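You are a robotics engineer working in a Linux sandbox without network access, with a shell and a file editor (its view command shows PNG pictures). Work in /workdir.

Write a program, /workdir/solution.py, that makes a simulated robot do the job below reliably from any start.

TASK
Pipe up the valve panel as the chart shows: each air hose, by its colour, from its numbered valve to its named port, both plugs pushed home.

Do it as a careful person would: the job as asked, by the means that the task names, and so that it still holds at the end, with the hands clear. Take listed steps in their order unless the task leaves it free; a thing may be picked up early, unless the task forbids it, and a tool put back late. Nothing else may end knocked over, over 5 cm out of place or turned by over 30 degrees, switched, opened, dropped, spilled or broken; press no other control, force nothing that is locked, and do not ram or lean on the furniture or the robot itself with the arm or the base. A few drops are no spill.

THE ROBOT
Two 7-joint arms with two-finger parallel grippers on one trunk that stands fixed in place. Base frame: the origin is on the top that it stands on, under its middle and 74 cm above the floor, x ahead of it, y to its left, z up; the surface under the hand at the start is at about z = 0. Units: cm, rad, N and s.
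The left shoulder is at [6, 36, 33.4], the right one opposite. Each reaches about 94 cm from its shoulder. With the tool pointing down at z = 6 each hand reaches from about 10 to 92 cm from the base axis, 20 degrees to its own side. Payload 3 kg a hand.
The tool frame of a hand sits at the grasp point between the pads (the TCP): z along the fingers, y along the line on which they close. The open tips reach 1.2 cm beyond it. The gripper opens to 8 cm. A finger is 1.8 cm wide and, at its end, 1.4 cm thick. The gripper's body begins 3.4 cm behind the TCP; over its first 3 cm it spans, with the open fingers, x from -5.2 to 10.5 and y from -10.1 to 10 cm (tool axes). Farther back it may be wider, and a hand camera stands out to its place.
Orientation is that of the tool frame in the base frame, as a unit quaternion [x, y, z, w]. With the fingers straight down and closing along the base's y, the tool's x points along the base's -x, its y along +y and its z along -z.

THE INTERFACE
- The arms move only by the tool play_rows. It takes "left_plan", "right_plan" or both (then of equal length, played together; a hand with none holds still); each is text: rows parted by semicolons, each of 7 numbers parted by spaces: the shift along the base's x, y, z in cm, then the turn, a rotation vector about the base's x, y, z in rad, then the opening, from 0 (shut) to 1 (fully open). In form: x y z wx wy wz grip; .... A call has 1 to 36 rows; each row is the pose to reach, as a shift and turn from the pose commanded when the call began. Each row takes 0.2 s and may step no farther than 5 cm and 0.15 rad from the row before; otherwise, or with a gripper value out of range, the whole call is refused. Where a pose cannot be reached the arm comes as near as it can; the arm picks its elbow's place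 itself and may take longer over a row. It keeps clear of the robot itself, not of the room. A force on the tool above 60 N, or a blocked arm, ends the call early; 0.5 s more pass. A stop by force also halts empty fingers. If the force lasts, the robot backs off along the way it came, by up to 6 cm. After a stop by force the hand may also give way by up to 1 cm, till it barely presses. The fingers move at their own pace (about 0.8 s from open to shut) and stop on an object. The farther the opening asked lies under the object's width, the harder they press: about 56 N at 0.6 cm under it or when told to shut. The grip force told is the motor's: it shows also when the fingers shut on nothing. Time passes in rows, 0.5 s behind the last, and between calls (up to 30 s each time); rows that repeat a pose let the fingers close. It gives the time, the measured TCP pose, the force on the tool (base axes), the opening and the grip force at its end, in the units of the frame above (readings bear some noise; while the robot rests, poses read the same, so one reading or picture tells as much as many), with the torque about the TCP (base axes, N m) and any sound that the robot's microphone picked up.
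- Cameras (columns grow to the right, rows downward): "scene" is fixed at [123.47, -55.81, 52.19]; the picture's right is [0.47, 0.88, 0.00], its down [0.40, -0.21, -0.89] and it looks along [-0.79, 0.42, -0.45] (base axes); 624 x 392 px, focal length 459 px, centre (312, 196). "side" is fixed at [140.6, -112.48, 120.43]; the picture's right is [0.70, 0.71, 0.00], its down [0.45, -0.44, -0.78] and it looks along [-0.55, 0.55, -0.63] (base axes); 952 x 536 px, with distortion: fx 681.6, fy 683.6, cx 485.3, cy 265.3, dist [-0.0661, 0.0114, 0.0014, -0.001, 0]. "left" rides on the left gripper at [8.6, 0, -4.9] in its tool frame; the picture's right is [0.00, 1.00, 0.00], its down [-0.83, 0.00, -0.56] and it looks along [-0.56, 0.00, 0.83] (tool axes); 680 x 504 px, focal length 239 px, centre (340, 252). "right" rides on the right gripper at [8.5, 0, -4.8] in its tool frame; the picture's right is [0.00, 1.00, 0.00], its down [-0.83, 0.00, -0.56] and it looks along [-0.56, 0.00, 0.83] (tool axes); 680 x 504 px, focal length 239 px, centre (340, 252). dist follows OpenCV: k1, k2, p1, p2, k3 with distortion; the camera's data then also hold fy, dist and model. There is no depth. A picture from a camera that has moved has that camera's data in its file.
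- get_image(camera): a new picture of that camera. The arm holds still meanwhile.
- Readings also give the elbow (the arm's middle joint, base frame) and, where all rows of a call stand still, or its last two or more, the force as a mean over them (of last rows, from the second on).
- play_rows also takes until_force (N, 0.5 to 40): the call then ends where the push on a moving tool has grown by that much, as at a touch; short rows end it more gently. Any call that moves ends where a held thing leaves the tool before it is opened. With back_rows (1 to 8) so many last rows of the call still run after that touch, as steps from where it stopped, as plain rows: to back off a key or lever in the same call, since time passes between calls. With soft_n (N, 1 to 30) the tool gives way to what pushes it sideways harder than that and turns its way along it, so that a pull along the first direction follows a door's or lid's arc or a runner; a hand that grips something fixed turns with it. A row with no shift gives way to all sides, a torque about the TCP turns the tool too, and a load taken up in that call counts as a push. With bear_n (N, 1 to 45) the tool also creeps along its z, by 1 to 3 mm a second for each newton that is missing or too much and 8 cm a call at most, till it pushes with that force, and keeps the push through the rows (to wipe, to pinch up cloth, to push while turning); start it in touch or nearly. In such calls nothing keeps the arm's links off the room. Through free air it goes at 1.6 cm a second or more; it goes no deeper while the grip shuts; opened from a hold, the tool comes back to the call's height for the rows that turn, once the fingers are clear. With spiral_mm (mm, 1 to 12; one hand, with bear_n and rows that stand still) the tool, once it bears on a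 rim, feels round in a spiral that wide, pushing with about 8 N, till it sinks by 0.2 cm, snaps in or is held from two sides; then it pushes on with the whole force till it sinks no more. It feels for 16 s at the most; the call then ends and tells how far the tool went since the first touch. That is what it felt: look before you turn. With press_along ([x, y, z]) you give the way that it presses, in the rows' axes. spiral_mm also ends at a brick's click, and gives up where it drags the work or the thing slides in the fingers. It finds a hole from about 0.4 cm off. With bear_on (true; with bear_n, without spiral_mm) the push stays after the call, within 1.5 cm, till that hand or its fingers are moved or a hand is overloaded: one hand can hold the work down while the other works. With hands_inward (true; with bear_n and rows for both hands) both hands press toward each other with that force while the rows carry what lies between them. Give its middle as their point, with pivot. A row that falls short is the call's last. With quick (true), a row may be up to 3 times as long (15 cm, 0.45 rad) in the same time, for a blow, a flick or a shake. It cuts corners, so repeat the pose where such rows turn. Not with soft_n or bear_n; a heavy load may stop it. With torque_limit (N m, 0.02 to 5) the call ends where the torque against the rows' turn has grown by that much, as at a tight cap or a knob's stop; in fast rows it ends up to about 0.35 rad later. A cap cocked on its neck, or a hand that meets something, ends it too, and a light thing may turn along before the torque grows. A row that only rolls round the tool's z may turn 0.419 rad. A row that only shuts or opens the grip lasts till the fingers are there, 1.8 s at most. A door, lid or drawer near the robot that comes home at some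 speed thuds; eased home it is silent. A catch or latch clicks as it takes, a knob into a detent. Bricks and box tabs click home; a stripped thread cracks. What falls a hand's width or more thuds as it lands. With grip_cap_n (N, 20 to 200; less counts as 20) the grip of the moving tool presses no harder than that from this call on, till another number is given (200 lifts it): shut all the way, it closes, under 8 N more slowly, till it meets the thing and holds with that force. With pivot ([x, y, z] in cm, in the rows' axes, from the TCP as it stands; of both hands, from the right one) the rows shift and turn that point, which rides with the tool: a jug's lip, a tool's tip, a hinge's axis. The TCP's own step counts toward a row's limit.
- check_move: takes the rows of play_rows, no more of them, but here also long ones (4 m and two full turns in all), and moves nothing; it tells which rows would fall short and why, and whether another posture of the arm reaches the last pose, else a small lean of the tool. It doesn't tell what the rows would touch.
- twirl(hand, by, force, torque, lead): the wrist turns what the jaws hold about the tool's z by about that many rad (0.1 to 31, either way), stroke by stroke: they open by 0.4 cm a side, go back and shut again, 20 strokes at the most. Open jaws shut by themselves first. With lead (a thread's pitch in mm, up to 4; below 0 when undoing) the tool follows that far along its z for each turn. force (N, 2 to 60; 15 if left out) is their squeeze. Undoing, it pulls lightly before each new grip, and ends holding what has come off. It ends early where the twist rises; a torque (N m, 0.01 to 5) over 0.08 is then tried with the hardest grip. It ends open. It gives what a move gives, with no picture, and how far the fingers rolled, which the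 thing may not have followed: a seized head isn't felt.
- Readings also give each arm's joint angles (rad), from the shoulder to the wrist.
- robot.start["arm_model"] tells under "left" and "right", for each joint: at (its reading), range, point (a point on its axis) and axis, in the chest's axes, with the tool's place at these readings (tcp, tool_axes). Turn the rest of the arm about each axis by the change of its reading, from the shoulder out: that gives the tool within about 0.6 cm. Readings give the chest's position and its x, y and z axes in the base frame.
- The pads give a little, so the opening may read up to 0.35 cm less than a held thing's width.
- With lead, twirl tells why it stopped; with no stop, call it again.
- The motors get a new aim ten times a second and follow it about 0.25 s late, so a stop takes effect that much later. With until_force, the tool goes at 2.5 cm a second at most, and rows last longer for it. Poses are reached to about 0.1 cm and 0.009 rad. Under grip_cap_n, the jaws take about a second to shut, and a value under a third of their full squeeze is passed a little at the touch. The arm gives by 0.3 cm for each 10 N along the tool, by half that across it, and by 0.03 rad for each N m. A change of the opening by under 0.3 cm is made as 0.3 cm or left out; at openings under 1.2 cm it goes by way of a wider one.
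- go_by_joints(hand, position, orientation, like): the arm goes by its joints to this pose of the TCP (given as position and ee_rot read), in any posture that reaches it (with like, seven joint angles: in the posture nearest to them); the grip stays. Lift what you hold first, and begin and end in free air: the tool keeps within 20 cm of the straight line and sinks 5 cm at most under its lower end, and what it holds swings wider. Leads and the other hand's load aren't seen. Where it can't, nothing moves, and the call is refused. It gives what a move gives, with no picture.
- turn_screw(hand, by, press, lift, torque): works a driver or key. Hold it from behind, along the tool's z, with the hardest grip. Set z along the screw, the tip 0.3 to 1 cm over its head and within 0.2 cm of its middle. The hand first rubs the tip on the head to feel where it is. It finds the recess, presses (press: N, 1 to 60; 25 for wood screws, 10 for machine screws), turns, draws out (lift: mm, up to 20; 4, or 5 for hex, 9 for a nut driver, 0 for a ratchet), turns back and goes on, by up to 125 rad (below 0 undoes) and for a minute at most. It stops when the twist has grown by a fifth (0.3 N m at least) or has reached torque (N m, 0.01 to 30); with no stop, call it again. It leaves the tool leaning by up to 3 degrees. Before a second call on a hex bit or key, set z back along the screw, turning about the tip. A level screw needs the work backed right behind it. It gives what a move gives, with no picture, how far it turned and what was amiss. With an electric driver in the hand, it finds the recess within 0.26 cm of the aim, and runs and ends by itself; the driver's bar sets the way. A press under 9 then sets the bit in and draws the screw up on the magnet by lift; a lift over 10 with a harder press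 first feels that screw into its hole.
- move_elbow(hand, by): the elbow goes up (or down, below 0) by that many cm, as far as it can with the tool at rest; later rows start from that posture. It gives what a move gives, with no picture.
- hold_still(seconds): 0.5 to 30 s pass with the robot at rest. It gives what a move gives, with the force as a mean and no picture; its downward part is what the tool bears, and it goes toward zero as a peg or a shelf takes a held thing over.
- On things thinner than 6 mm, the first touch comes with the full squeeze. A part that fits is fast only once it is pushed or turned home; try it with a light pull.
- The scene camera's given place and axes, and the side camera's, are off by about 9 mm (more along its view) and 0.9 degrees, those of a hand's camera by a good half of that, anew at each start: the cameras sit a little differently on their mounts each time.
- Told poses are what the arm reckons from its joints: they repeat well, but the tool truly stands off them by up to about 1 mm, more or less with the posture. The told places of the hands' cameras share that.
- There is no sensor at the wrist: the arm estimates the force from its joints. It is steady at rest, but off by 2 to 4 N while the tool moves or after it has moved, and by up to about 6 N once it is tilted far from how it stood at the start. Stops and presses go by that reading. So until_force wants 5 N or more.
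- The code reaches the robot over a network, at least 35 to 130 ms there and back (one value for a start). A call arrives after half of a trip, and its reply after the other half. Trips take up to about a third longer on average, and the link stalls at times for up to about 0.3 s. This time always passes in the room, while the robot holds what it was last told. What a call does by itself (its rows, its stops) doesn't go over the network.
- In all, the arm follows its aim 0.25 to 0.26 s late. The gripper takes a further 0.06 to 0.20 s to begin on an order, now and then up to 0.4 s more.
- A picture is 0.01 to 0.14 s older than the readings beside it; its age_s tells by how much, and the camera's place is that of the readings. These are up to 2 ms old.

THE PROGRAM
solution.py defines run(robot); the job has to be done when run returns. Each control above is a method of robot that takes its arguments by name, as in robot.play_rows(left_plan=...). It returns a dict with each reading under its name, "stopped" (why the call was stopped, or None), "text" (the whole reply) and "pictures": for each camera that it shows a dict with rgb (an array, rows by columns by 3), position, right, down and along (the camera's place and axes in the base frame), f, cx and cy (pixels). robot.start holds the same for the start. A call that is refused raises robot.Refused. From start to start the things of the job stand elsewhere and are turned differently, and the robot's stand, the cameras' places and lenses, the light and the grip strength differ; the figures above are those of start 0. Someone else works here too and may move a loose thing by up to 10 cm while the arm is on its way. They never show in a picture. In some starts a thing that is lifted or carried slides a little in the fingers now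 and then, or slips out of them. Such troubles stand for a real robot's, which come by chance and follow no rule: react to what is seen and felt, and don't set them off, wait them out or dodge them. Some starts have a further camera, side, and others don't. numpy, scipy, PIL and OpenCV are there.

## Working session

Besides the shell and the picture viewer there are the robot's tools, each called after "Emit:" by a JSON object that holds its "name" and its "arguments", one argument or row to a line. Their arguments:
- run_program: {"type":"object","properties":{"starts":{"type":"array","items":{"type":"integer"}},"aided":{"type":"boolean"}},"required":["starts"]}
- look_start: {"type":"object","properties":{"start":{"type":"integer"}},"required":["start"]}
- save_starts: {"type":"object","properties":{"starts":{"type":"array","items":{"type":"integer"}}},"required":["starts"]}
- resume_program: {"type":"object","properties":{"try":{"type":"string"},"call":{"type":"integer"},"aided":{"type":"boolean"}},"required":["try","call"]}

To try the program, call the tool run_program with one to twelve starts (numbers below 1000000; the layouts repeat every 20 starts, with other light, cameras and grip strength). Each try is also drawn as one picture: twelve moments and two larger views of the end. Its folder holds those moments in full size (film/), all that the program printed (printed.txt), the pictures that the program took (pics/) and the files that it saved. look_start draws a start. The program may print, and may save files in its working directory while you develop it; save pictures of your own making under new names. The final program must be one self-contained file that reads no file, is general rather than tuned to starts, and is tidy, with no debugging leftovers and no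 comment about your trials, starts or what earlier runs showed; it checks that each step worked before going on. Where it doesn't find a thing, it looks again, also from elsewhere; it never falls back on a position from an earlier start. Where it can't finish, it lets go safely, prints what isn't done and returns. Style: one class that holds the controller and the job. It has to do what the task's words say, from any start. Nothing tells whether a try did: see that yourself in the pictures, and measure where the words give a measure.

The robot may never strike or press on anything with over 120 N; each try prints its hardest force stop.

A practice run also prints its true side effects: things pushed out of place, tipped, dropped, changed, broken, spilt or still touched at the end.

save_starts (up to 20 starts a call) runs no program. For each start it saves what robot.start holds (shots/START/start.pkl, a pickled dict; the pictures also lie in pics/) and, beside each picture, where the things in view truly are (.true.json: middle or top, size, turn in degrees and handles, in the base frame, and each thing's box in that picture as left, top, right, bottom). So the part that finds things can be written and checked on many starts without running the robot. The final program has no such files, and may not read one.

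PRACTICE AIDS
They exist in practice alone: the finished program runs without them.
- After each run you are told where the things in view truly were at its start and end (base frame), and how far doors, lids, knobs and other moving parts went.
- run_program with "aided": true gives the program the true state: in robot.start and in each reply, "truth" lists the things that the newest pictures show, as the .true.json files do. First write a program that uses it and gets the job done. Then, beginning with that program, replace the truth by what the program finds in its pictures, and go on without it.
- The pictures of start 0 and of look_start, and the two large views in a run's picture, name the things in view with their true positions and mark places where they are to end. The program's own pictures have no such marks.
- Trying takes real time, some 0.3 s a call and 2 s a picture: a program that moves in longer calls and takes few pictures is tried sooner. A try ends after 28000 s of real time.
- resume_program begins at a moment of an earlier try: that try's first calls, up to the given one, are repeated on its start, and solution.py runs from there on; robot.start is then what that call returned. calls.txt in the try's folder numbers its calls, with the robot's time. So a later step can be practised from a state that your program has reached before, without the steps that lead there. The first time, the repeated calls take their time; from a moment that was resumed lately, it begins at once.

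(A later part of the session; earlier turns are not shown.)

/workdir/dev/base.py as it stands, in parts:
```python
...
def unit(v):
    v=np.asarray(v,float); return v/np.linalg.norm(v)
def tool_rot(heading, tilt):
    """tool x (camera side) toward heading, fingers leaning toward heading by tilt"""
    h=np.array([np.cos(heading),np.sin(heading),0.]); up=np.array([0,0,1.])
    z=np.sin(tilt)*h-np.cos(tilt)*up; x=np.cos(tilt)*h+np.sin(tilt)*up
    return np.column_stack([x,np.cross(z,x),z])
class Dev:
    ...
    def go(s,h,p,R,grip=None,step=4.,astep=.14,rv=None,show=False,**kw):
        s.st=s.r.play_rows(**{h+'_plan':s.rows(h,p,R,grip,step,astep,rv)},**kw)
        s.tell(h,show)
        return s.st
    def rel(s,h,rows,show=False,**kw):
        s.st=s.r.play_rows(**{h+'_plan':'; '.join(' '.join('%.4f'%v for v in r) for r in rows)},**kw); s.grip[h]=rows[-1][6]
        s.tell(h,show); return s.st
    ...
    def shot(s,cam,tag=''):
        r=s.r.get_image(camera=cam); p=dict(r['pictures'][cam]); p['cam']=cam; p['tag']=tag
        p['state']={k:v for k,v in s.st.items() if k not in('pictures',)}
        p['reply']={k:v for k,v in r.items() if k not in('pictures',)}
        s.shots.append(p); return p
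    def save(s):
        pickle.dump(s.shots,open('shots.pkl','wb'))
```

```bash
cd /workdir; ls -R runs/002_start3 | head -60; cut -c1-900 runs/002_start3/printed.txt; cat runs/002_start3/calls.txt | cut -c1-200
```

```text
runs/002_start3:
calls.txt
film
film.png
pics
printed.txt
shots.pkl
solution.py

runs/002_start3/film:
00_0s.png
01_0s.png
02_6s.png
03_6s.png
04_12s.png
05_12s.png
06_18s.png
07_18s.png
08_18s.png
09_18s.png
10_18s.png
11_18s.png

runs/002_start3/pics:
000_left.json
000_left.png
000_right.json
000_right.png
000_scene.json
000_scene.png
000_side.json
000_side.png
005_left.json
005_left.png
007_left.json
007_left.png
010_left.json
010_left.png
012_left.json
012_left.png
014_left.json
014_left.png
016_right.json
016_right.png
019_right.json
019_right.png
021_right.json
021_right.png
024_right.json
024_right.png
025_left.json
025_left.png
026_scene.json
026_scene.png
027_side.json
027_side.png
[46.69226112 25.34963729  3.5       ] [ 42.17024262 -34.17728793   3.5       ]
[-0.07574769 -0.99712702  0.        ] [ 0.99712702 -0.07574769  0.        ]
left hand would fall short: row 2 (row 2: the arm would meet the robot's body; short by 0.0 cm and 0.628 rad; another posture of the arm reaches the last pose)
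{'stopped': None, 'text': 'every row is in reach', 'every row is in reach': '', 'truth': [{'name': 'blue air hose', 'centre': [29.0, -16.6, -0.2], 'corners': [[25.3, 11.9, 0.1], [25.3, 11.9, 0.1], [37.3, -44.8, 0.1], [37.3, -44.8, 0.1]], 'top_z': 0.3}, {'name': 'blue hose plug', 'centre': [25.8, 13.8, 0.1], 'size': [1.4, 1.6, 4.4], 'yaw': -152.0, 'tilt': 90, 'foot_top_z': [-0.6, 0.8]}, {'name': 'blue hose plug', 'centre': [37.7, -46.7, 0.1], 'size': [1.4, 1.6, 4.4], 'yaw': -14.0, 'tilt': 90, 'foot_top_z': [-0.6, 0.8]}, {'name': 'red air hose', 'centre': [18.9, 10.0, -0.3], 'corners': [[24.0, 38.9, 0.1], [16.5, -19.0, 0.1], [16.5, -19.0, 0.1], [24.0, 38.9, 0.1]], 'top_z': 0.1}, {'name': 'red hose plug', 'centre': [23.9, 40.9, 0.1], 'size': [1.4, 1.6, 4.4], 'yaw': -171.0, 'tilt': 90, 'foot_top_z': [-0.6, 0.8]}, {'name': 'red hose plug', 'centre': [17.1, -20.9, 0.1], 'size': [1.4, 1.6, 4.4]
1.7 right [44.96, -25.03, 29.97] F [0.5, 0.5, 1.2] M [-0.11, -0.03, -0.01] w 7.99 0.0 [0.175, -0.401, 0.098, 2.576, 0.047, 0.962, 0.237] None []
t: 1.7
left_position: [52.18, 20.23, 28.86]
left_ee_rot: [0.0, 1.0, 0.001, -0.001]
left_contact_force: [0.1, 0.0, -0.6]
left_moment: [-0.1, -0.07, 0.09]
left_grip_width: 7.99
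left_grasp_force: 0.1
left_joint angles: [0.218, -0.126, 0.108, 2.334, 0.016, 0.935, 0.318]
left_elbow: [9.9, 34.19, 65.8]
right_position: [44.96, -25.03, 29.97]
right_ee_rot: [0.001, 1.0, 0.001, 0.002]
right_contact_force: [0.5, 0.5, 1.2]
right_moment: [-0.11, -0.03, -0.01]
right_grip_width: 7.99
right_grasp_force: 0.0
right_joint angles: [0.175, -0.401, 0.098, 2.576, 0.047, 0.962, 0.237]
right_elbow: [1.09, -35.99, 65.68]
right joints allow a turn about the tool's z of: [2.618, -4.712]
chest position: [0.02, 0.01, 33.38]
chest axes: [[1.0, 0.0, 0.0], [0.0, 1.0, 0.0], [0.0, 0.0, 1.0]] ['stopped', 'text', 't', 'left_position', 'left_ee_rot', 'left_contact_force', 'left_moment', 'left_grip_width', 'left_grasp_force', 'left_joint angles', 'left_elbow', 'right_position', 'right_ee_rot', 'right_contact_force', 'right_moment', 'right_grip_width', 'right_grasp_force', 'right_joint angles', 'right_elbow', "right joints allow a turn about the tool's z of", 'chest position', 'chest axes', 'truth', 'pictures']
3.3 left [37.86, 15.02, 17.49] F [1.8, 1.0, 0.5] M [-0.04, 0.04, -0.04] w 7.99 0.0 [0.351, -0.213, 0.25, 2.779, 0.099, 0.567, 0.436] None []
{'stopped': None, 'text': 'taken', 'taken': '', 'truth': [{'name': 'blue air hose', 'centre': [29.0, -16.6, -0.2], 'corners': [[25.3, 11.9, 0.1], [25.3, 11.9, 0.1], [37.3, -44.8, 0.1], [37.3, -44.8, 0.1]], 'top_z': 0.3}, {'name': 'blue hose plug', 'centre': [25.8, 13.8, 0.1], 'size': [1.4, 1.6, 4.4], 'yaw': -152.0, 'tilt': 90, 'foot_top_z': [-0.6, 0.8]}, {'name': 'blue hose plug', 'centre': [37.7, -46.7, 0.1], 'size': [1.4, 1.6, 4.4], 'yaw': -14.0, 'tilt': 90, 'foot_top_z': [-0.6, 0.8]}, {'name': 'red air hose', 'centre': [18.9, 10.0, -0.3], 'corners': [[24.0, 38.9, 0.1], [16.5, -19.0, 0.1], [16.5, -19.0, 0.1], [24.0, 38.9, 0.1]], 'top_z':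 0.1}, {'name': 'red hose plug', 'centre': [23.9, 40.9, 0.1], 'size': [1.4, 1.6, 4.4], 'yaw': -171.0, 'tilt': 90, 'foot_top_z': [-0.6, 0.8]}, {'name': 'red hose plug', 'centre': [17.1, -20.9, 0.1], 'size': [1.4, 1.6, 4.4], 'yaw': 171.0, 'tilt': 90, 'foo
4.5 left [38.86, 14.93, 6.5] F [0.0, 0.6, 1.7] M [0.01, -0.22, 0.04] w 7.99 0.1 [0.33, 0.19, 0.201, 2.733, -0.187, 0.229, 0.634] None []
5.6 left [39.41, 21.88, 6.51] F [1.3, -0.7, -0.2] M [0.06, 0.05, 0.18] w 7.99 0.1 [0.168, 0.143, 0.195, 2.824, -0.126, 0.175, 0.408] None []
7.4 left [34.74, 1.09, 17.5] F [0.1, 1.9, 0.3] M [-0.27, -0.02, 0.1] w 7.99 0.2 [0.419, -0.014, 0.463, 2.548, 0.009, 0.611, 0.801] None []
8.7 left [38.1, 10.09, 19.94] F [-0.8, -0.3, -1.9] M [-0.08, -0.1, 0.03] w 1.62 0.1 [0.346, -0.192, 0.344, 2.665, 0.115, 0.658, 0.593] None []
10.3 right [35.0, -22.61, 17.54] F [0.1, -0.1, -0.2] M [-0.07, -0.12, -0.07] w 7.99 0.1 [0.26, -0.414, 0.215, 2.962, 0.147, 0.592, 0.41] None []
11.5 right [36.05, -22.69, 6.45] F [-0.2, 1.5, 0.6] M [-0.34, -0.15, 0.07] w 7.99 0.0 [0.187, 0.089, 0.197, 2.925, -0.099, 0.133, 0.557] None []
14.8 right [37.93, -14.0, 25.07] F [0.0, -0.3, -0.3] M [-0.02, 0.07, -0.09] w 7.99 0.1 [0.483, -0.443, -0.01, 2.826, 0.916, 0.682, -1.813] None []
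17.8 left [38.02, 10.03, 20.06] F [1.1, 1.3, 0.2] M [-0.08, -0.15, 0.12] w 0.0 24.5 [0.511, -0.188, 0.176, 2.663, 0.056, 0.661, -0.937] None []
1 0.1 s check_move
2 0.2 s check_move
3 1.7 s play_rows
4 3.3 s play_rows
5 3.4 s get_image
6 4.5 s play_rows
7 4.6 s get_image
8 5.6 s play_rows
9 5.6 s get_image
10 7.4 s play_rows
11 7.5 s get_image
12 8.7 s play_rows
13 8.8 s get_image
14 10.3 s play_rows
15 10.4 s get_image
16 11.5 s play_rows
17 11.6 s get_image
18 14.8 s play_rows
19 14.8 s get_image
20 17.8 s play_rows
21 17.9 s get_image
22 17.9 s get_image
23 18.0 s get_image
24 18.1 s get_image
```

View /workdir/runs/002_start3/film.png

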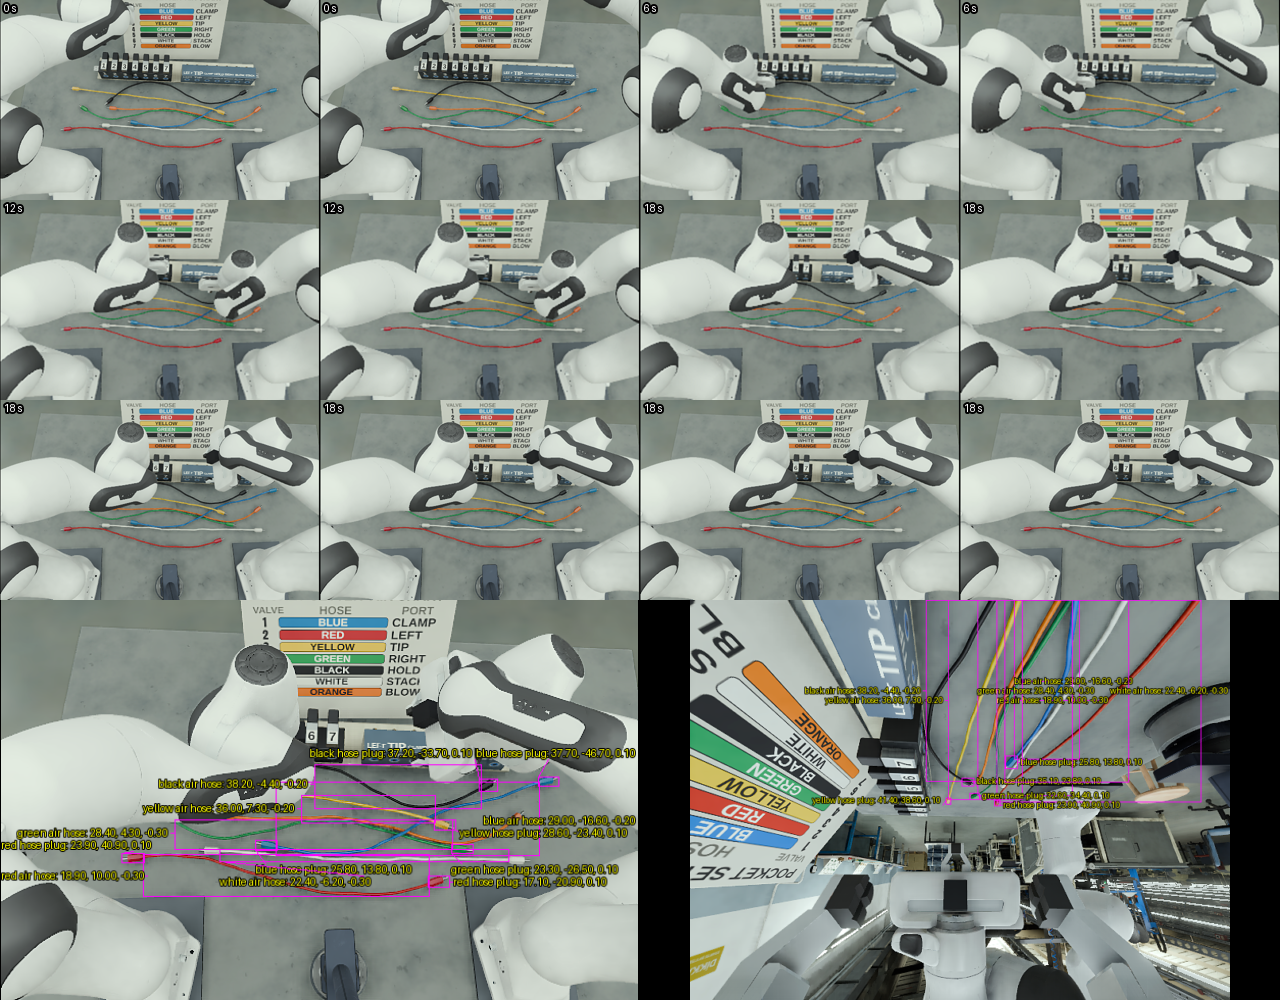

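```bash
cd /workdir; cat > mont.py <<'EOF'
import sys,cv2,numpy as np
out=sys.argv[1]; nc=int(sys.argv[2]); sc=float(sys.argv[3]); fs=sys.argv[4:]
ims=[]
for f in fs:
    i=cv2.imread(f); c=np.zeros((504,680,3),np.uint8)
    if i.shape[1]>680: i=cv2.resize(i,(680,int(i.shape[0]*680/i.shape[1])),interpolation=cv2.INTER_AREA)
    c[:i.shape[0],:i.shape[1]]=i[:504]
    c=cv2.resize(c,None,fx=sc,fy=sc,interpolation=cv2.INTER_AREA if sc<1 else cv2.INTER_CUBIC)
    cv2.putText(c,f.split('/')[-1][:-4],(3,14),0,.5,(0,255,255),1); ims.append(c)
while len(ims)%nc: ims.append(ims[0]*0)
cv2.imwrite(out,np.vstack([np.hstack(ims[k:k+nc]) for k in range(0,len(ims),nc)]))
EOF
P=runs/002_start3/pics; python3 mont.py tmp/a.png 2 1 $P/005_left.png $P/007_left.png $P/012_left.png $P/019_right.png $P/021_right.png $P/014_left.png
```

```text
(no output)
```

View /workdir/tmp/a.png

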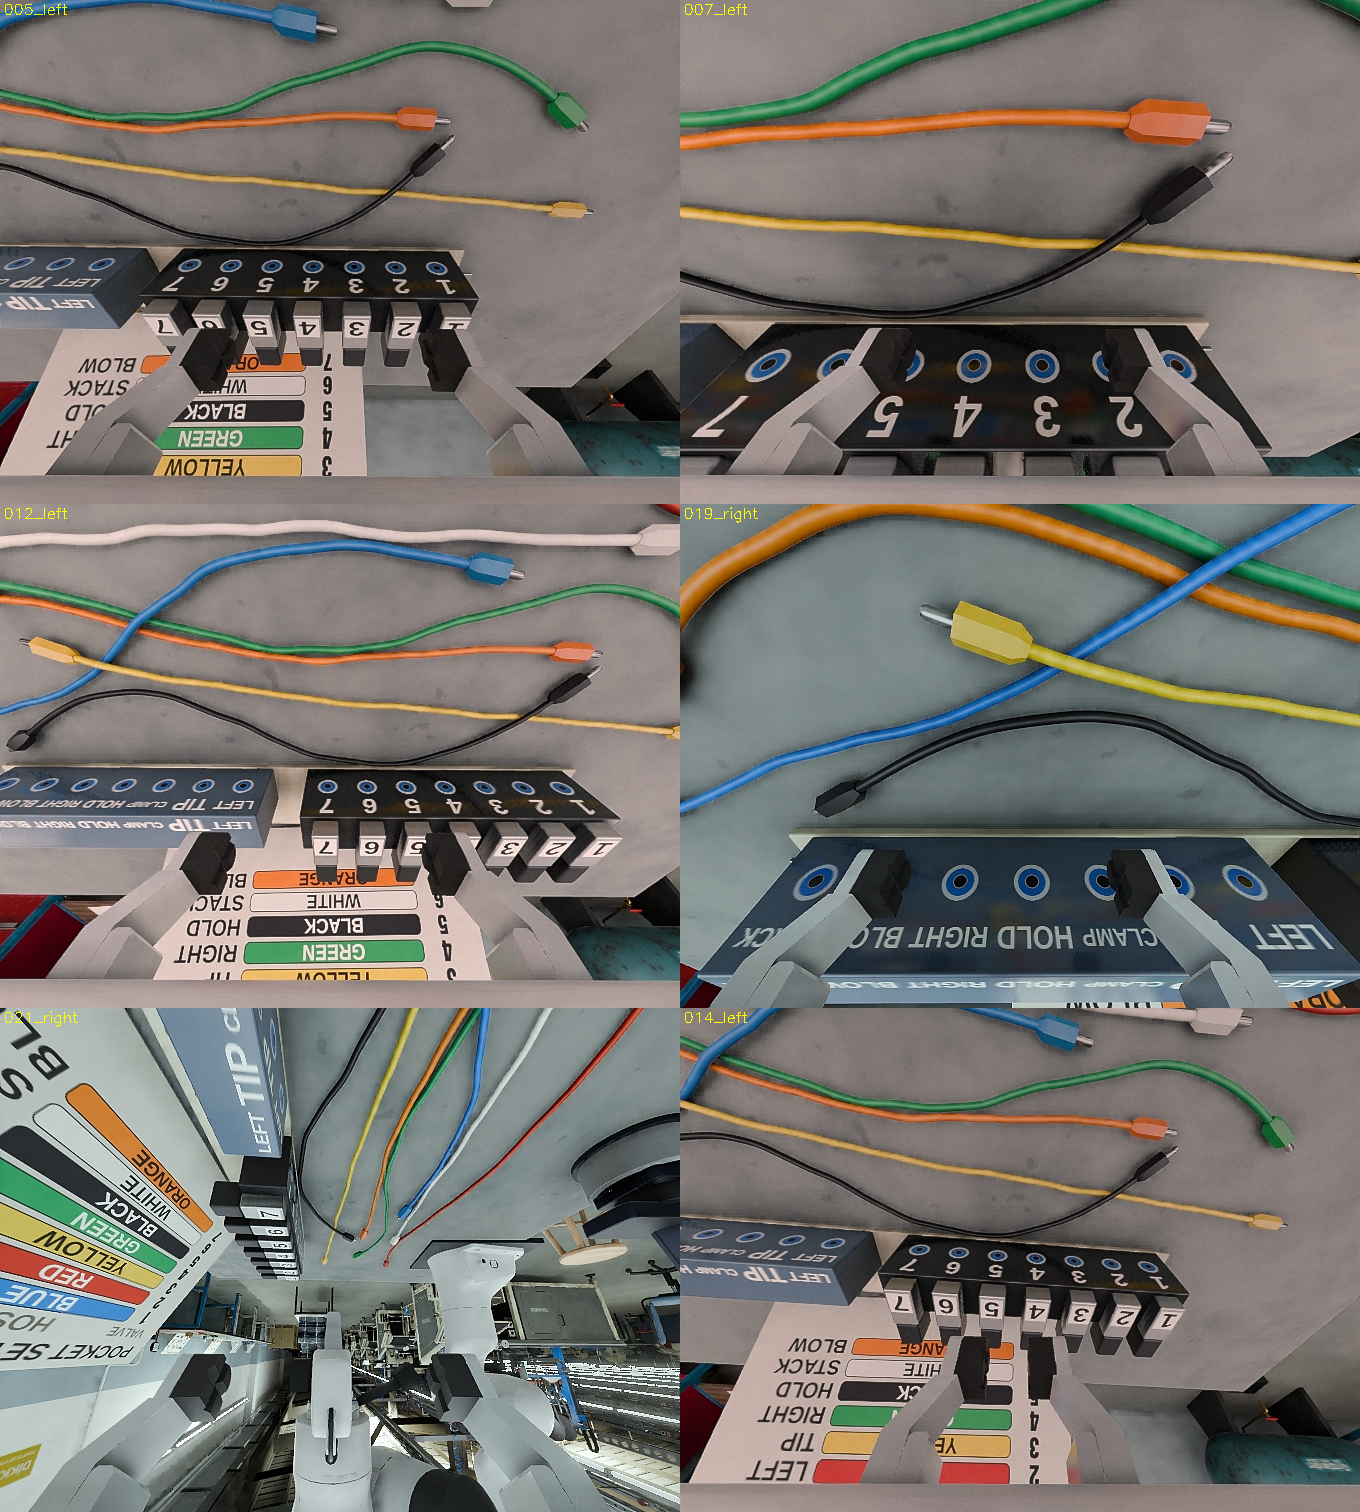

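```bash
cd /workdir; python3 -c "
import cv2,numpy as np
P='runs/002_start3/pics/'
def crop(f,x,y,w,h,s): return cv2.resize(cv2.imread(P+f)[y:y+h,x:x+w],None,fx=s,fy=s,interpolation=cv2.INTER_CUBIC)
a=crop('021_right.png',270,290,180,180,4)[::-1,::-1]
b=crop('019_right.png',230,80,144,72+18,5); c=crop('019_right.png',255,352,144,54,5)
d=crop('014_left.png',240,300,180,120,4); e=crop('025_left.png',240,300,180,120,4)
cv2.imwrite('tmp/a.png',np.vstack([np.hstack([a,np.vstack([b,c])]),np.hstack([d,e])]))
"
```

```text
(no output)
```

View /workdir/tmp/a.png

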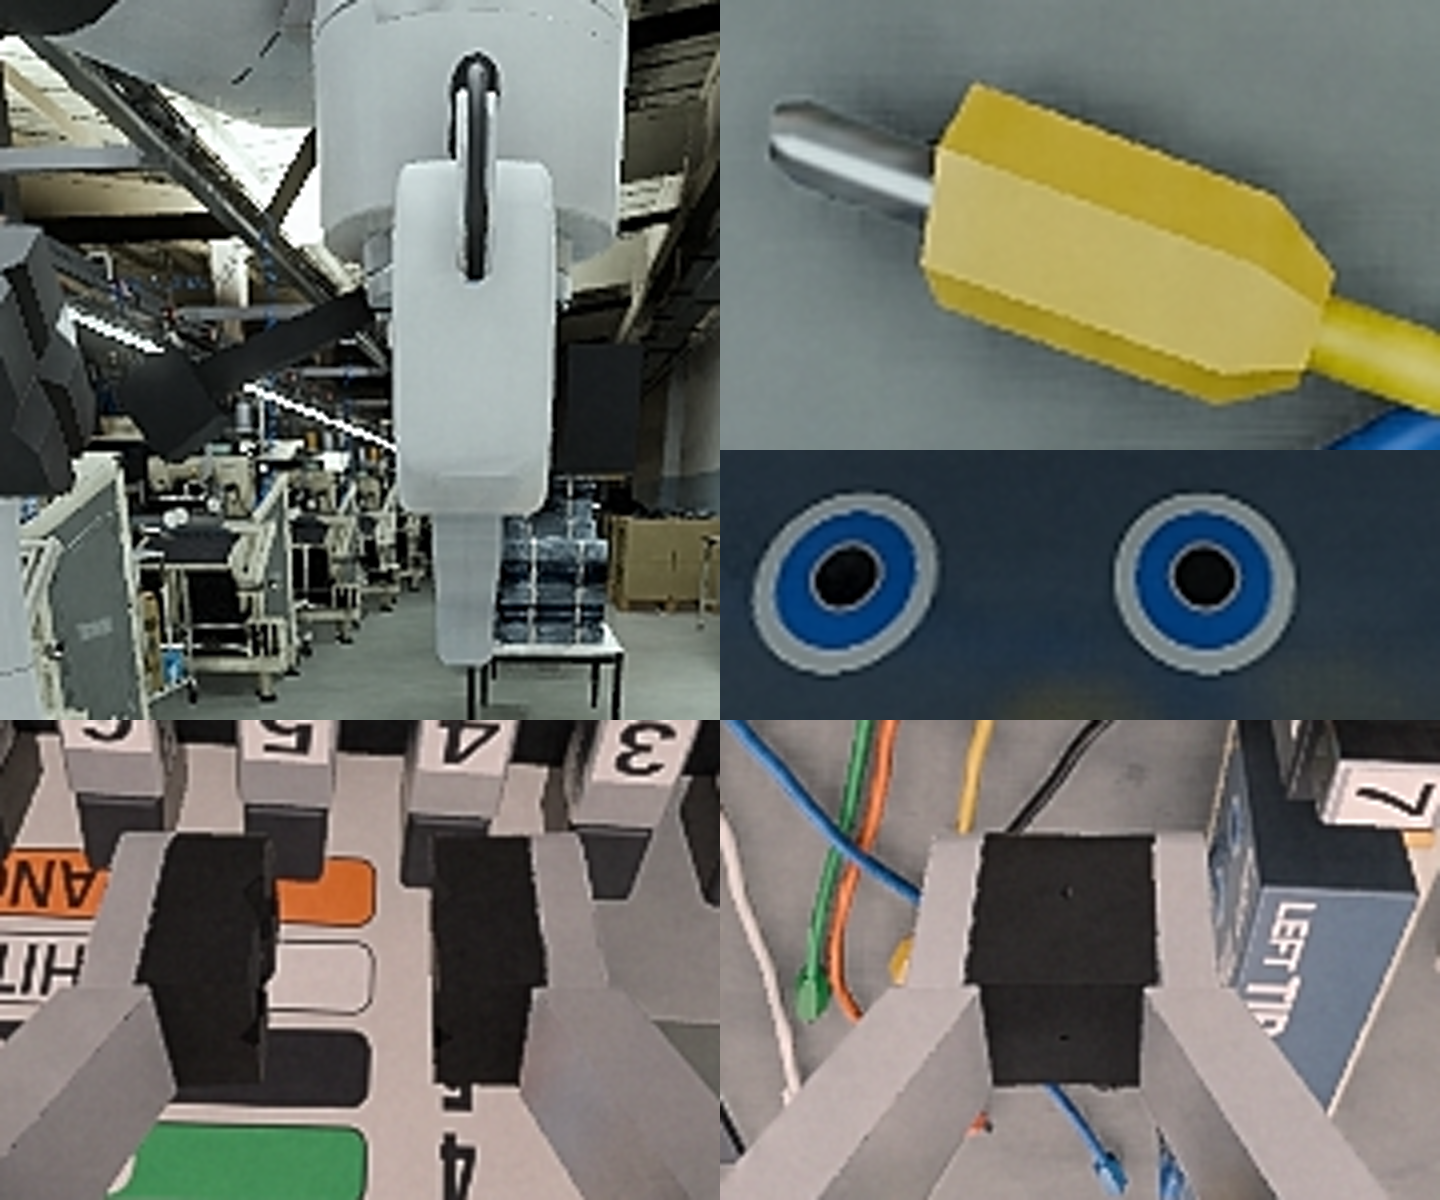

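View /workdir/runs/002_start3/pics/027_side.png

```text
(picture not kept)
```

```bash
cd /workdir; cat > dev/vis.py <<'EOF'
import numpy as np, cv2, pickle
from scipy.spatial.transform import Rotation as Rot
from scipy.optimize import least_squares
def camR(p): return np.column_stack([p['right'],p['down'],p['along']])
def proj(p,X):
    q=(np.asarray(X,float)-p['position'])@camR(p)
    return np.stack([p['cx']+p['f']*q[...,0]/q[...,2],p['cy']+p['f']*q[...,1]/q[...,2]],-1)
def ray(p,uv):
    r=p['along']+p['right']*(uv[0]-p['cx'])/p['f']+p['down']*(uv[1]-p['cy'])/p['f']; return r/np.linalg.norm(r)
def tri(obs):
    A=np.zeros((3,3));b=np.zeros(3)
    for p,uv in obs:
        r=ray(p,uv);M=np.eye(3)-np.outer(r,r);A+=M;b+=M@p['position']
    return np.linalg.solve(A,b)
def rect(p,o,ex,ey,xr,yr,res):
    xs=np.arange(xr[0],xr[1],res);ys=np.arange(yr[0],yr[1],res)
    X=o+xs[None,:,None]*ex+ys[:,None,None]*ey
    uv=proj(p,X).astype(np.float32); uv[((X-p['position'])@p['along'])<=0]=-10
    return cv2.remap(p['rgb'],uv[...,0],uv[...,1],cv2.INTER_CUBIC)
EOF
cat > tmp/t.py <<'EOF'
import sys; sys.path.insert(0,'dev')
from vis import *
S=pickle.load(open('runs/002_start3/shots.pkl','rb'))
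a,b,c=S[0],S[1],S[3]
v1=tri([(a,(437,267)),(b,(1178-680,365)),(c,(562,787-504))]); v7=tri([(a,(190,265)),(b,(770-680,365)),(c,(327,786-504))])
print(v1,v7,np.linalg.norm(v1-v7)/6)
u=(v7-v1)/np.linalg.norm(v7-v1)
ims=[rect(p,v1,u,np.array([0,0,-1.]),(-5,65),(-7,4),0.05) for p in S[:7]]
cv2.imwrite('tmp/a.png',np.vstack(ims)[...,::-1])
for p in S[:10]:
    h=p['cam']; R=Rot.from_quat(p['state'][h+'_ee_rot']).as_matrix()
    print(h,(R.T@(p['position']-p['state'][h+'_position'])).round(3),Rot.from_matrix(R.T@camR(p)).as_rotvec().round(4),p['age_s'])
EOF
python3 tmp/t.py
```

```text
[44.86192864 24.20548483  3.25734551] [42.93483743 -0.88286643  3.12431632] 4.1937676850688534
left [ 8.661 -0.059 -4.996] [-0.4661 -0.4676  1.5186] 0.02
left [ 8.689 -0.053 -4.981] [-0.467  -0.4691  1.5201] 0.019
left [ 8.702 -0.051 -4.962] [-0.4677 -0.4685  1.5203] 0.038
left [ 8.671 -0.031 -4.992] [-0.4653 -0.4665  1.5202] 0.036
left [ 8.7  -0.07 -5.01] [-0.4674 -0.4672  1.5198] 0.022
right [ 8.765 -0.146 -4.881] [-0.4682 -0.4667  1.5209] 0.023
right [ 8.737 -0.094 -4.894] [-0.4686 -0.4693  1.519 ] 0.032
right [ 8.751 -0.095 -4.886] [-0.4667 -0.4709  1.5206] 0.036
right [ 8.758 -0.123 -4.895] [-0.4687 -0.4672  1.5196] 0.039
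left [ 8.696 -0.009 -4.965] [-0.466  -0.4686  1.5222] 0.022
```

View /workdir/tmp/a.png

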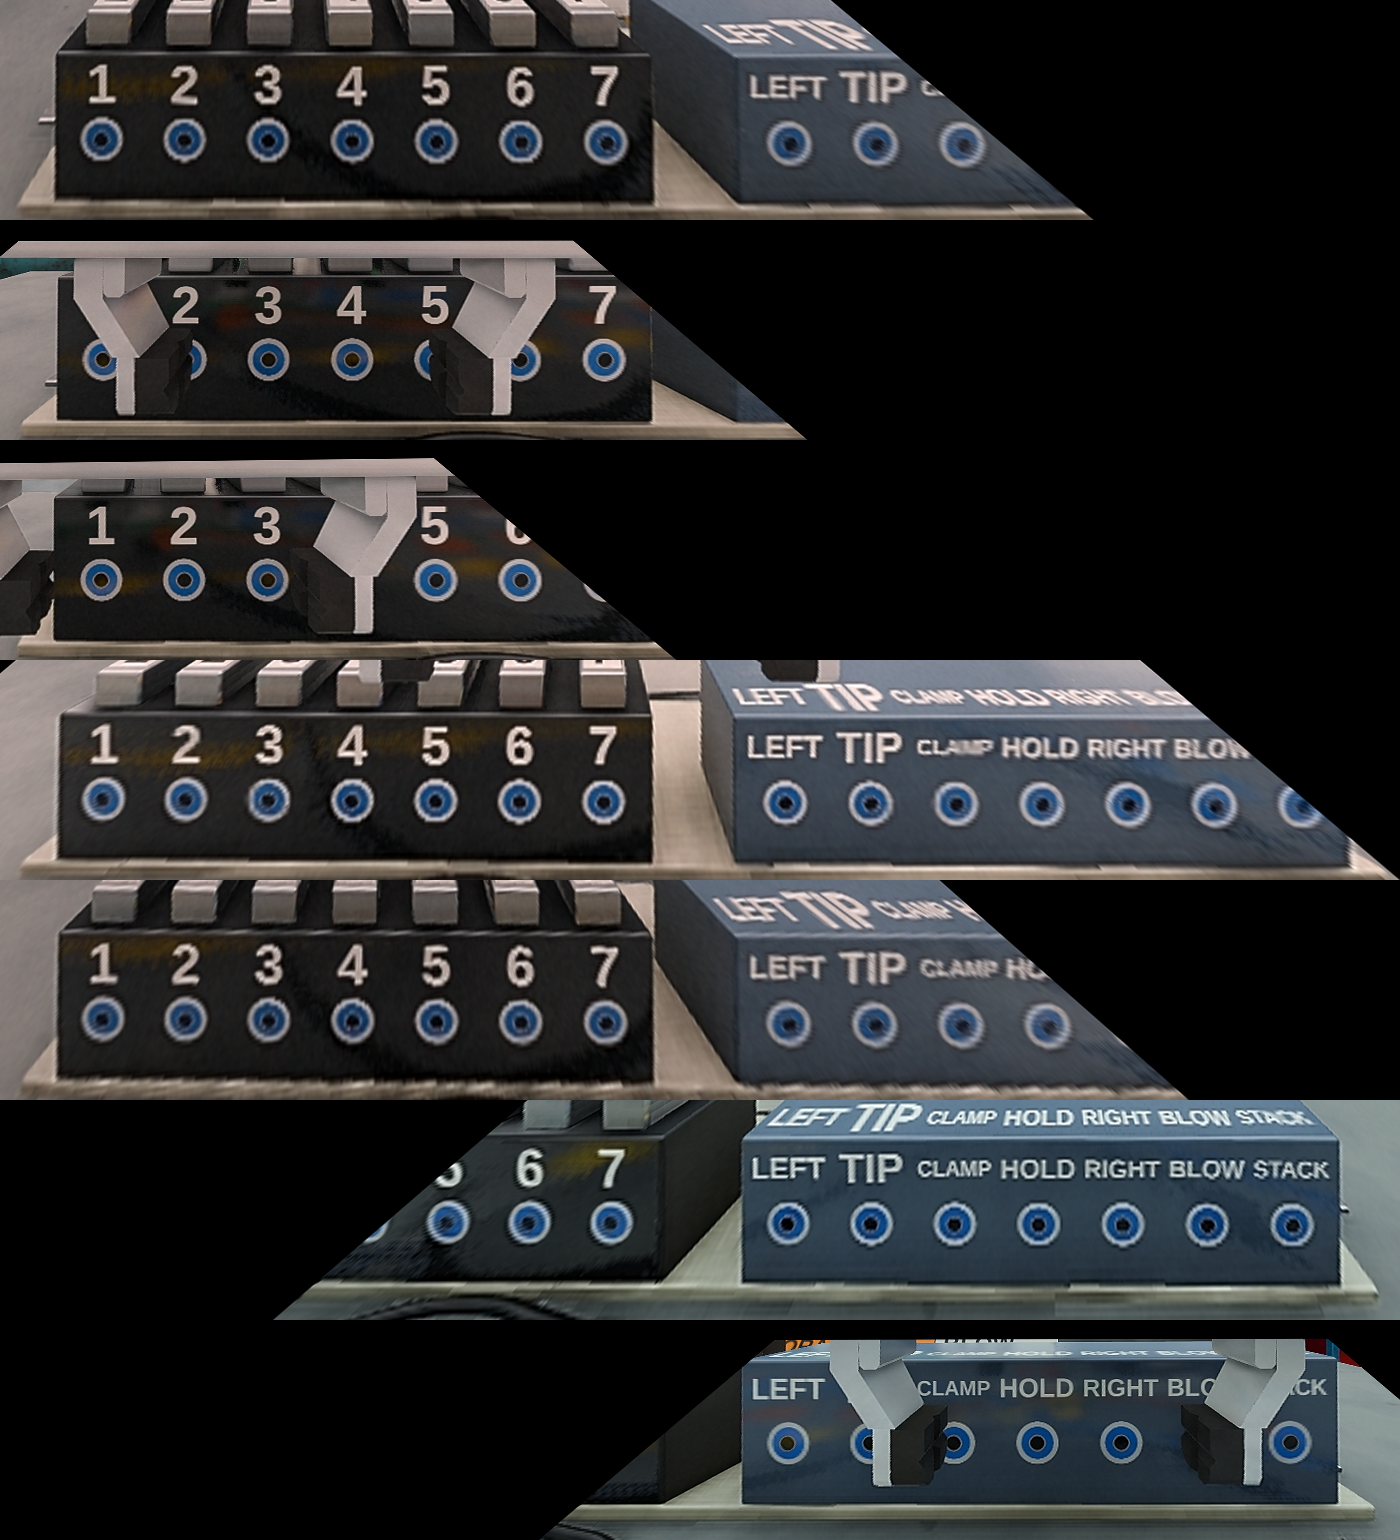

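```bash
cd /workdir; cat > dev/kin.py <<'EOF'
import numpy as np
from scipy.spatial.transform import Rotation as Rot
class Arm:
    def __init__(s,m,chest):
        s.at=np.array(m['at']); s.lo,s.hi=np.array(m['range']).T
        s.pt=np.array(m['point'])+chest; s.ax=np.array(m['axis']); s.ax/=np.linalg.norm(s.ax,axis=1)[:,None]
        s.tcp=np.array(m['tcp'])+chest; s.R0=Rot.from_matrix(np.array(m['tool_axes']).T).as_matrix()
        s.K=np.array([np.cross(np.eye(3),a) for a in s.ax]); s.K2=s.K@s.K
        s.link=np.diff(np.vstack([s.pt,s.tcp]),axis=0)
    def fk(s,q):
        q=np.atleast_2d(q); d=q-s.at; n=len(q)
        T=np.eye(3)+np.sin(d)[...,None,None]*s.K+(1-np.cos(d))[...,None,None]*s.K2
        R=np.broadcast_to(np.eye(3),(n,3,3)); P=np.empty((n,8,3)); A=np.empty((n,7,3)); P[:,0]=s.pt[0]
        for j in range(7):
            R=R@T[:,j]; A[:,j]=R@s.ax[j]; P[:,j+1]=P[:,j]+R@s.link[j]
        return P,A,R@s.R0
    def jac(s,P,A,W=100.):
        return np.concatenate([np.cross(A,P[:,7:]-P[:,:7])/W,A],2).transpose(0,2,1)
    def ik(s,q,p,R,it=30,lam=1e-4,rest=None,gain=0):
        q=np.atleast_2d(q).copy()
        for _ in range(it):
            P,A,Rt=s.fk(q); J=s.jac(P,A)
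            e=np.concatenate([(p-P[:,7])/100,Rot.from_matrix(R@Rt.transpose(0,2,1)).as_rotvec()],1)
            z=np.zeros_like(q) if rest is None else gain*(rest-q)
            free=np.ones_like(q)
            for _ in range(2):
                Jf=J*free[:,None]; zf=z*free
                dq=zf+(Jf.transpose(0,2,1)@np.linalg.solve(Jf@Jf.transpose(0,2,1)+lam*np.eye(6),(e[...,None]-Jf@zf[...,None])))[...,0]
                free=free*~(((q<=s.lo)&(dq<0))|((q>=s.hi)&(dq>0)))
            dq*=np.minimum(1,.4/np.maximum(1e-9,np.abs(dq).max(1)))[:,None]
            q=np.clip(q+dq,s.lo,s.hi)
        P,A,Rt=s.fk(q)
        return q,np.linalg.norm(p-P[:,7],axis=1)+20*Rot.from_matrix(R@Rt.transpose(0,2,1)).magnitude()
EOF
cat > tmp/t.py <<'EOF'
import sys,re; sys.path.insert(0,'dev')
from kin import *; from base import *
np.set_printoptions(precision=3,suppress=True,linewidth=160)
d=pickle.load(open('shots/3/start.pkl','rb'))
arms={h:Arm(d['arm_model'][h],np.array(d['chest position'])) for h in('left','right')}
q={h:np.array(d[h+'_joint angles']) for h in arms}
for l in open('runs/002_start3/printed.txt'):
    m=re.match(r'[\d.]+ (left|right) (\[.*?\]).*(\[.*?\]) None',l)
    if not m: continue
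    h=m[1]; q1=np.array(eval(m[3])); a=arms[h]
    P0,_,R0=a.fk(q[h]); P1,_,R1=a.fk(q1); w=Rot.from_matrix(R1[0]@R0[0].T).as_rotvec()
    x=q[h]
    for t in np.linspace(0,1,20): x,e=a.ik(x,P0[0,7]*(1-t)+P1[0,7]*t,Rot.from_rotvec(w*t).as_matrix()@R0[0],3)
    print(h,P1[0,7]-eval(m[2]),q1,q1-x[0]); q[h]=q1
# reach map for insertion
rng=np.random.default_rng(0)
v1=np.array([44.86,24.2,3.2]);u=unit([42.93-44.86,-.88-24.2,0]);n=np.cross([0,0,1],u)
for h,a in arms.items():
    for s in (0,12.6,25.2,34.2,46.8,59.4):
        seeds=np.tile(a.at,(2,1)); seeds[:,6]=[-3,2]
        x,e=a.ik(seeds,v1+u*s-n*1.5,tool_rot(np.arctan2(n[1],n[0]),.6),60); print(h,s,x[0],x[1],e)
EOF
python3 tmp/t.py
```

```text
right [-0.028  0.062 -0.033] [ 0.175 -0.401  0.098  2.576  0.047  0.962  0.237] [-0.001 -0.     0.001 -0.     0.001  0.    -0.   ]
left [-0.041  0.009 -0.054] [ 0.351 -0.213  0.25   2.779  0.099  0.567  0.436] [-0.003 -0.     0.003 -0.     0.001  0.    -0.001]
left [ 0.045 -0.083  0.049] [ 0.33   0.19   0.201  2.733 -0.187  0.229  0.634] [-0.009  0.     0.008 -0.    -0.007  0.     0.005]
left [0.07  0.021 0.009] [ 0.168  0.143  0.195  2.824 -0.126  0.175  0.408] [ 0.002 -0.    -0.001  0.     0.001 -0.    -0.001]
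left [ 0.059  0.058 -0.017] [ 0.419 -0.014  0.463  2.548  0.009  0.611  0.801] [ 0.004  0.    -0.004  0.    -0.    -0.     0.   ]
left [ 0.019  0.019 -0.031] [ 0.346 -0.192  0.344  2.665  0.115  0.658  0.593] [-0.001 -0.     0.001 -0.     0.     0.    -0.   ]
right [-0.042  0.037 -0.046] [ 0.26  -0.414  0.215  2.962  0.147  0.592  0.41 ] [-0.002 -0.     0.003 -0.     0.002  0.    -0.001]
right [-0.01  -0.048 -0.037] [ 0.187  0.089  0.197  2.925 -0.099  0.133  0.557] [ 0.003 -0.    -0.003  0.     0.002 -0.    -0.001]
right [ 0.013 -0.022 -0.063] [ 0.483 -0.443 -0.01   2.826  0.916  0.682 -1.813] [ 0.021 -0.    -0.021  0.001 -0.01  -0.007  0.006]
left [ 0.085 -0.035  0.065] [ 0.511 -0.188  0.176  2.663  0.056  0.661 -0.937] [-0.003 -0.     0.003 -0.     0.001  0.    -0.001]
left 0 [ 1.401  0.431 -0.892  2.946  0.05  -0.576 -2.624] [-0.816  0.43   1.295  2.656  1.212 -0.576  2.077] [ 8.241 15.591]
left 12.6 [ 0.228  0.399  0.325  2.507 -2.272  0.472 -0.5  ] [-1.382 -0.793  2.3    2.35   2.847  0.11   1.401] [0. 0.]
left 25.2 [ 0.684  0.491  0.121  2.302 -1.861  0.45  -0.658] [-1.418 -0.869  2.513  2.049  2.464 -0.162  1.918] [0. 0.]
left 34.2 [ 0.92   0.592  0.019  2.117 -1.549  0.452 -0.836] [-1.688 -0.905  2.862  1.734  2.271 -0.453  2.005] [0. 0.]
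left 46.8 [ 1.029  0.785  0.073  1.77  -1.218  0.585 -1.094] [-1.696 -1.085  2.862  1.355  2.539 -0.576  1.742] [0.    6.062]
left 59.4 [ 1.123  1.089  0.135  1.217 -0.987  0.803 -1.346] [-1.674 -1.15   2.862  1.254  2.564 -0.576  1.744] [ 0.    16.772]
right 0 [ 1.013  0.88   0.09   1.591 -1.074  0.706 -1.142] [-1.749 -1.097  2.862  1.378  2.522 -0.576  1.852] [ 0.    11.884]
right 12.6 [ 0.864  0.645  0.109  2.022 -1.379  0.578 -0.885] [-1.749 -1.     2.862  1.53   2.472 -0.576  1.891] [0.    1.492]
right 25.2 [ 0.58   0.482  0.228  2.337 -1.753  0.547 -0.644] [-1.489 -0.857  2.587  2.037  2.407 -0.266  2.077] [0. 0.]
right 34.2 [ 0.168  0.418  0.474  2.527 -2.031  0.596 -0.54 ] [-1.256 -0.888  2.341  2.328  2.484 -0.002  2.075] [0. 0.]
right 46.8 [-1.579 -0.534  2.364  2.982  0.294 -0.576 -2.396] [-1.081 -1.037  2.165  2.656  2.578  0.372  2.047] [5.282 0.   ]
right 59.4 [ 1.291  0.246 -1.066  3.037  0.045 -0.576 -2.799] [-1.849  0.524  1.876  3.037  0.981 -0.576  2.077] [12.175 15.779]
```

```bash
cd /workdir; cat > tmp/t.py <<'EOF'
import sys; sys.path.insert(0,'dev')
from vis import *
S=pickle.load(open('runs/002_start3/shots.pkl','rb'))
st=pickle.load(open('shots/3/start.pkl','rb'))['pictures']
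v1=np.array([44.86,24.2,3.2]);u=np.array([42.93-44.86,-.88-24.2,0]);u/=np.linalg.norm(u);n=np.cross([0,0,1],u)
F=np.array([u,n,[0,0,1]])
print(F@(tri([(S[0],(357,327)),(S[3],(502,341)),(S[4],(403,307)),(st['left'],(290,123))])-v1))
ims=[]
for z in (6,7,8,9):
    ims.append(np.hstack([rect(p,v1+[0,0,z],u,-n,(-4,16),(-12,2),0.05) for p in (S[0],S[4],st['left'],st['scene'])]))
cv2.imwrite('tmp/a.png',np.vstack(ims)[...,::-1])
EOF
python3 tmp/t.py
cat > dev/e2.py <<'EOF'
def run(robot):
    d=Dev(robot); up=np.array([0,0,1.])
    v1=np.array([44.86,24.2,3.2]);u=unit([42.93-44.86,-.88-24.2,0]);n=np.cross([0,0,1],u); hd=np.arctan2(n[1],n[0])
    c=np.array([25.8,13.8,.1]); a=unit(c-[25.3,11.9,.1]); ha=np.arctan2(a[1],a[0]); T=.56
    def tr(p):
        print([t for t in p['reply']['truth'] if t['name']=='blue hose plug'])
    try:
        d.go('left',[42,45,25],tool_rot(np.pi/2,-.5))
        d.go('right',[40,-5,25],tool_rot(ha+.5,.2))
        g=c-a*.7+up*.9
        d.go('right',g+up*8,tool_rot(ha,T),.4); d.shot('right')
        d.go('right',g+up*2,tool_rot(ha,T),.4); d.shot('right')
        d.go('right',g,tool_rot(ha,T),.4,step=1,until_force=8); tr(d.shot('right'))
        d.rel('right',[[0,0,0,0,0,0,0]],show=True); tr(d.shot('right'))
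        d.go('right',g+up*5,tool_rot(ha,T)); tr(d.shot('right'))
        d.go('right',v1-n*12+up*3-u*-6,tool_rot(hd,T),step=2); tr(d.shot('right'))
        d.go('right',v1-n*6+up*.9,tool_rot(hd,T),step=2); tr(d.shot('right'))
        d.go('left',[42,42,5],tool_rot(np.pi/2,-.5)); d.shot('left')
        d.go('right',v1-n*3.5+up*.9,tool_rot(hd,T),step=1,until_force=8); tr(d.shot('right')); d.shot('left'); d.shot('side')
    finally: d.save()
EOF
cat dev/base.py dev/e2.py > solution.py
```

```text
[8.45257207 2.00338781 5.85843848]
```

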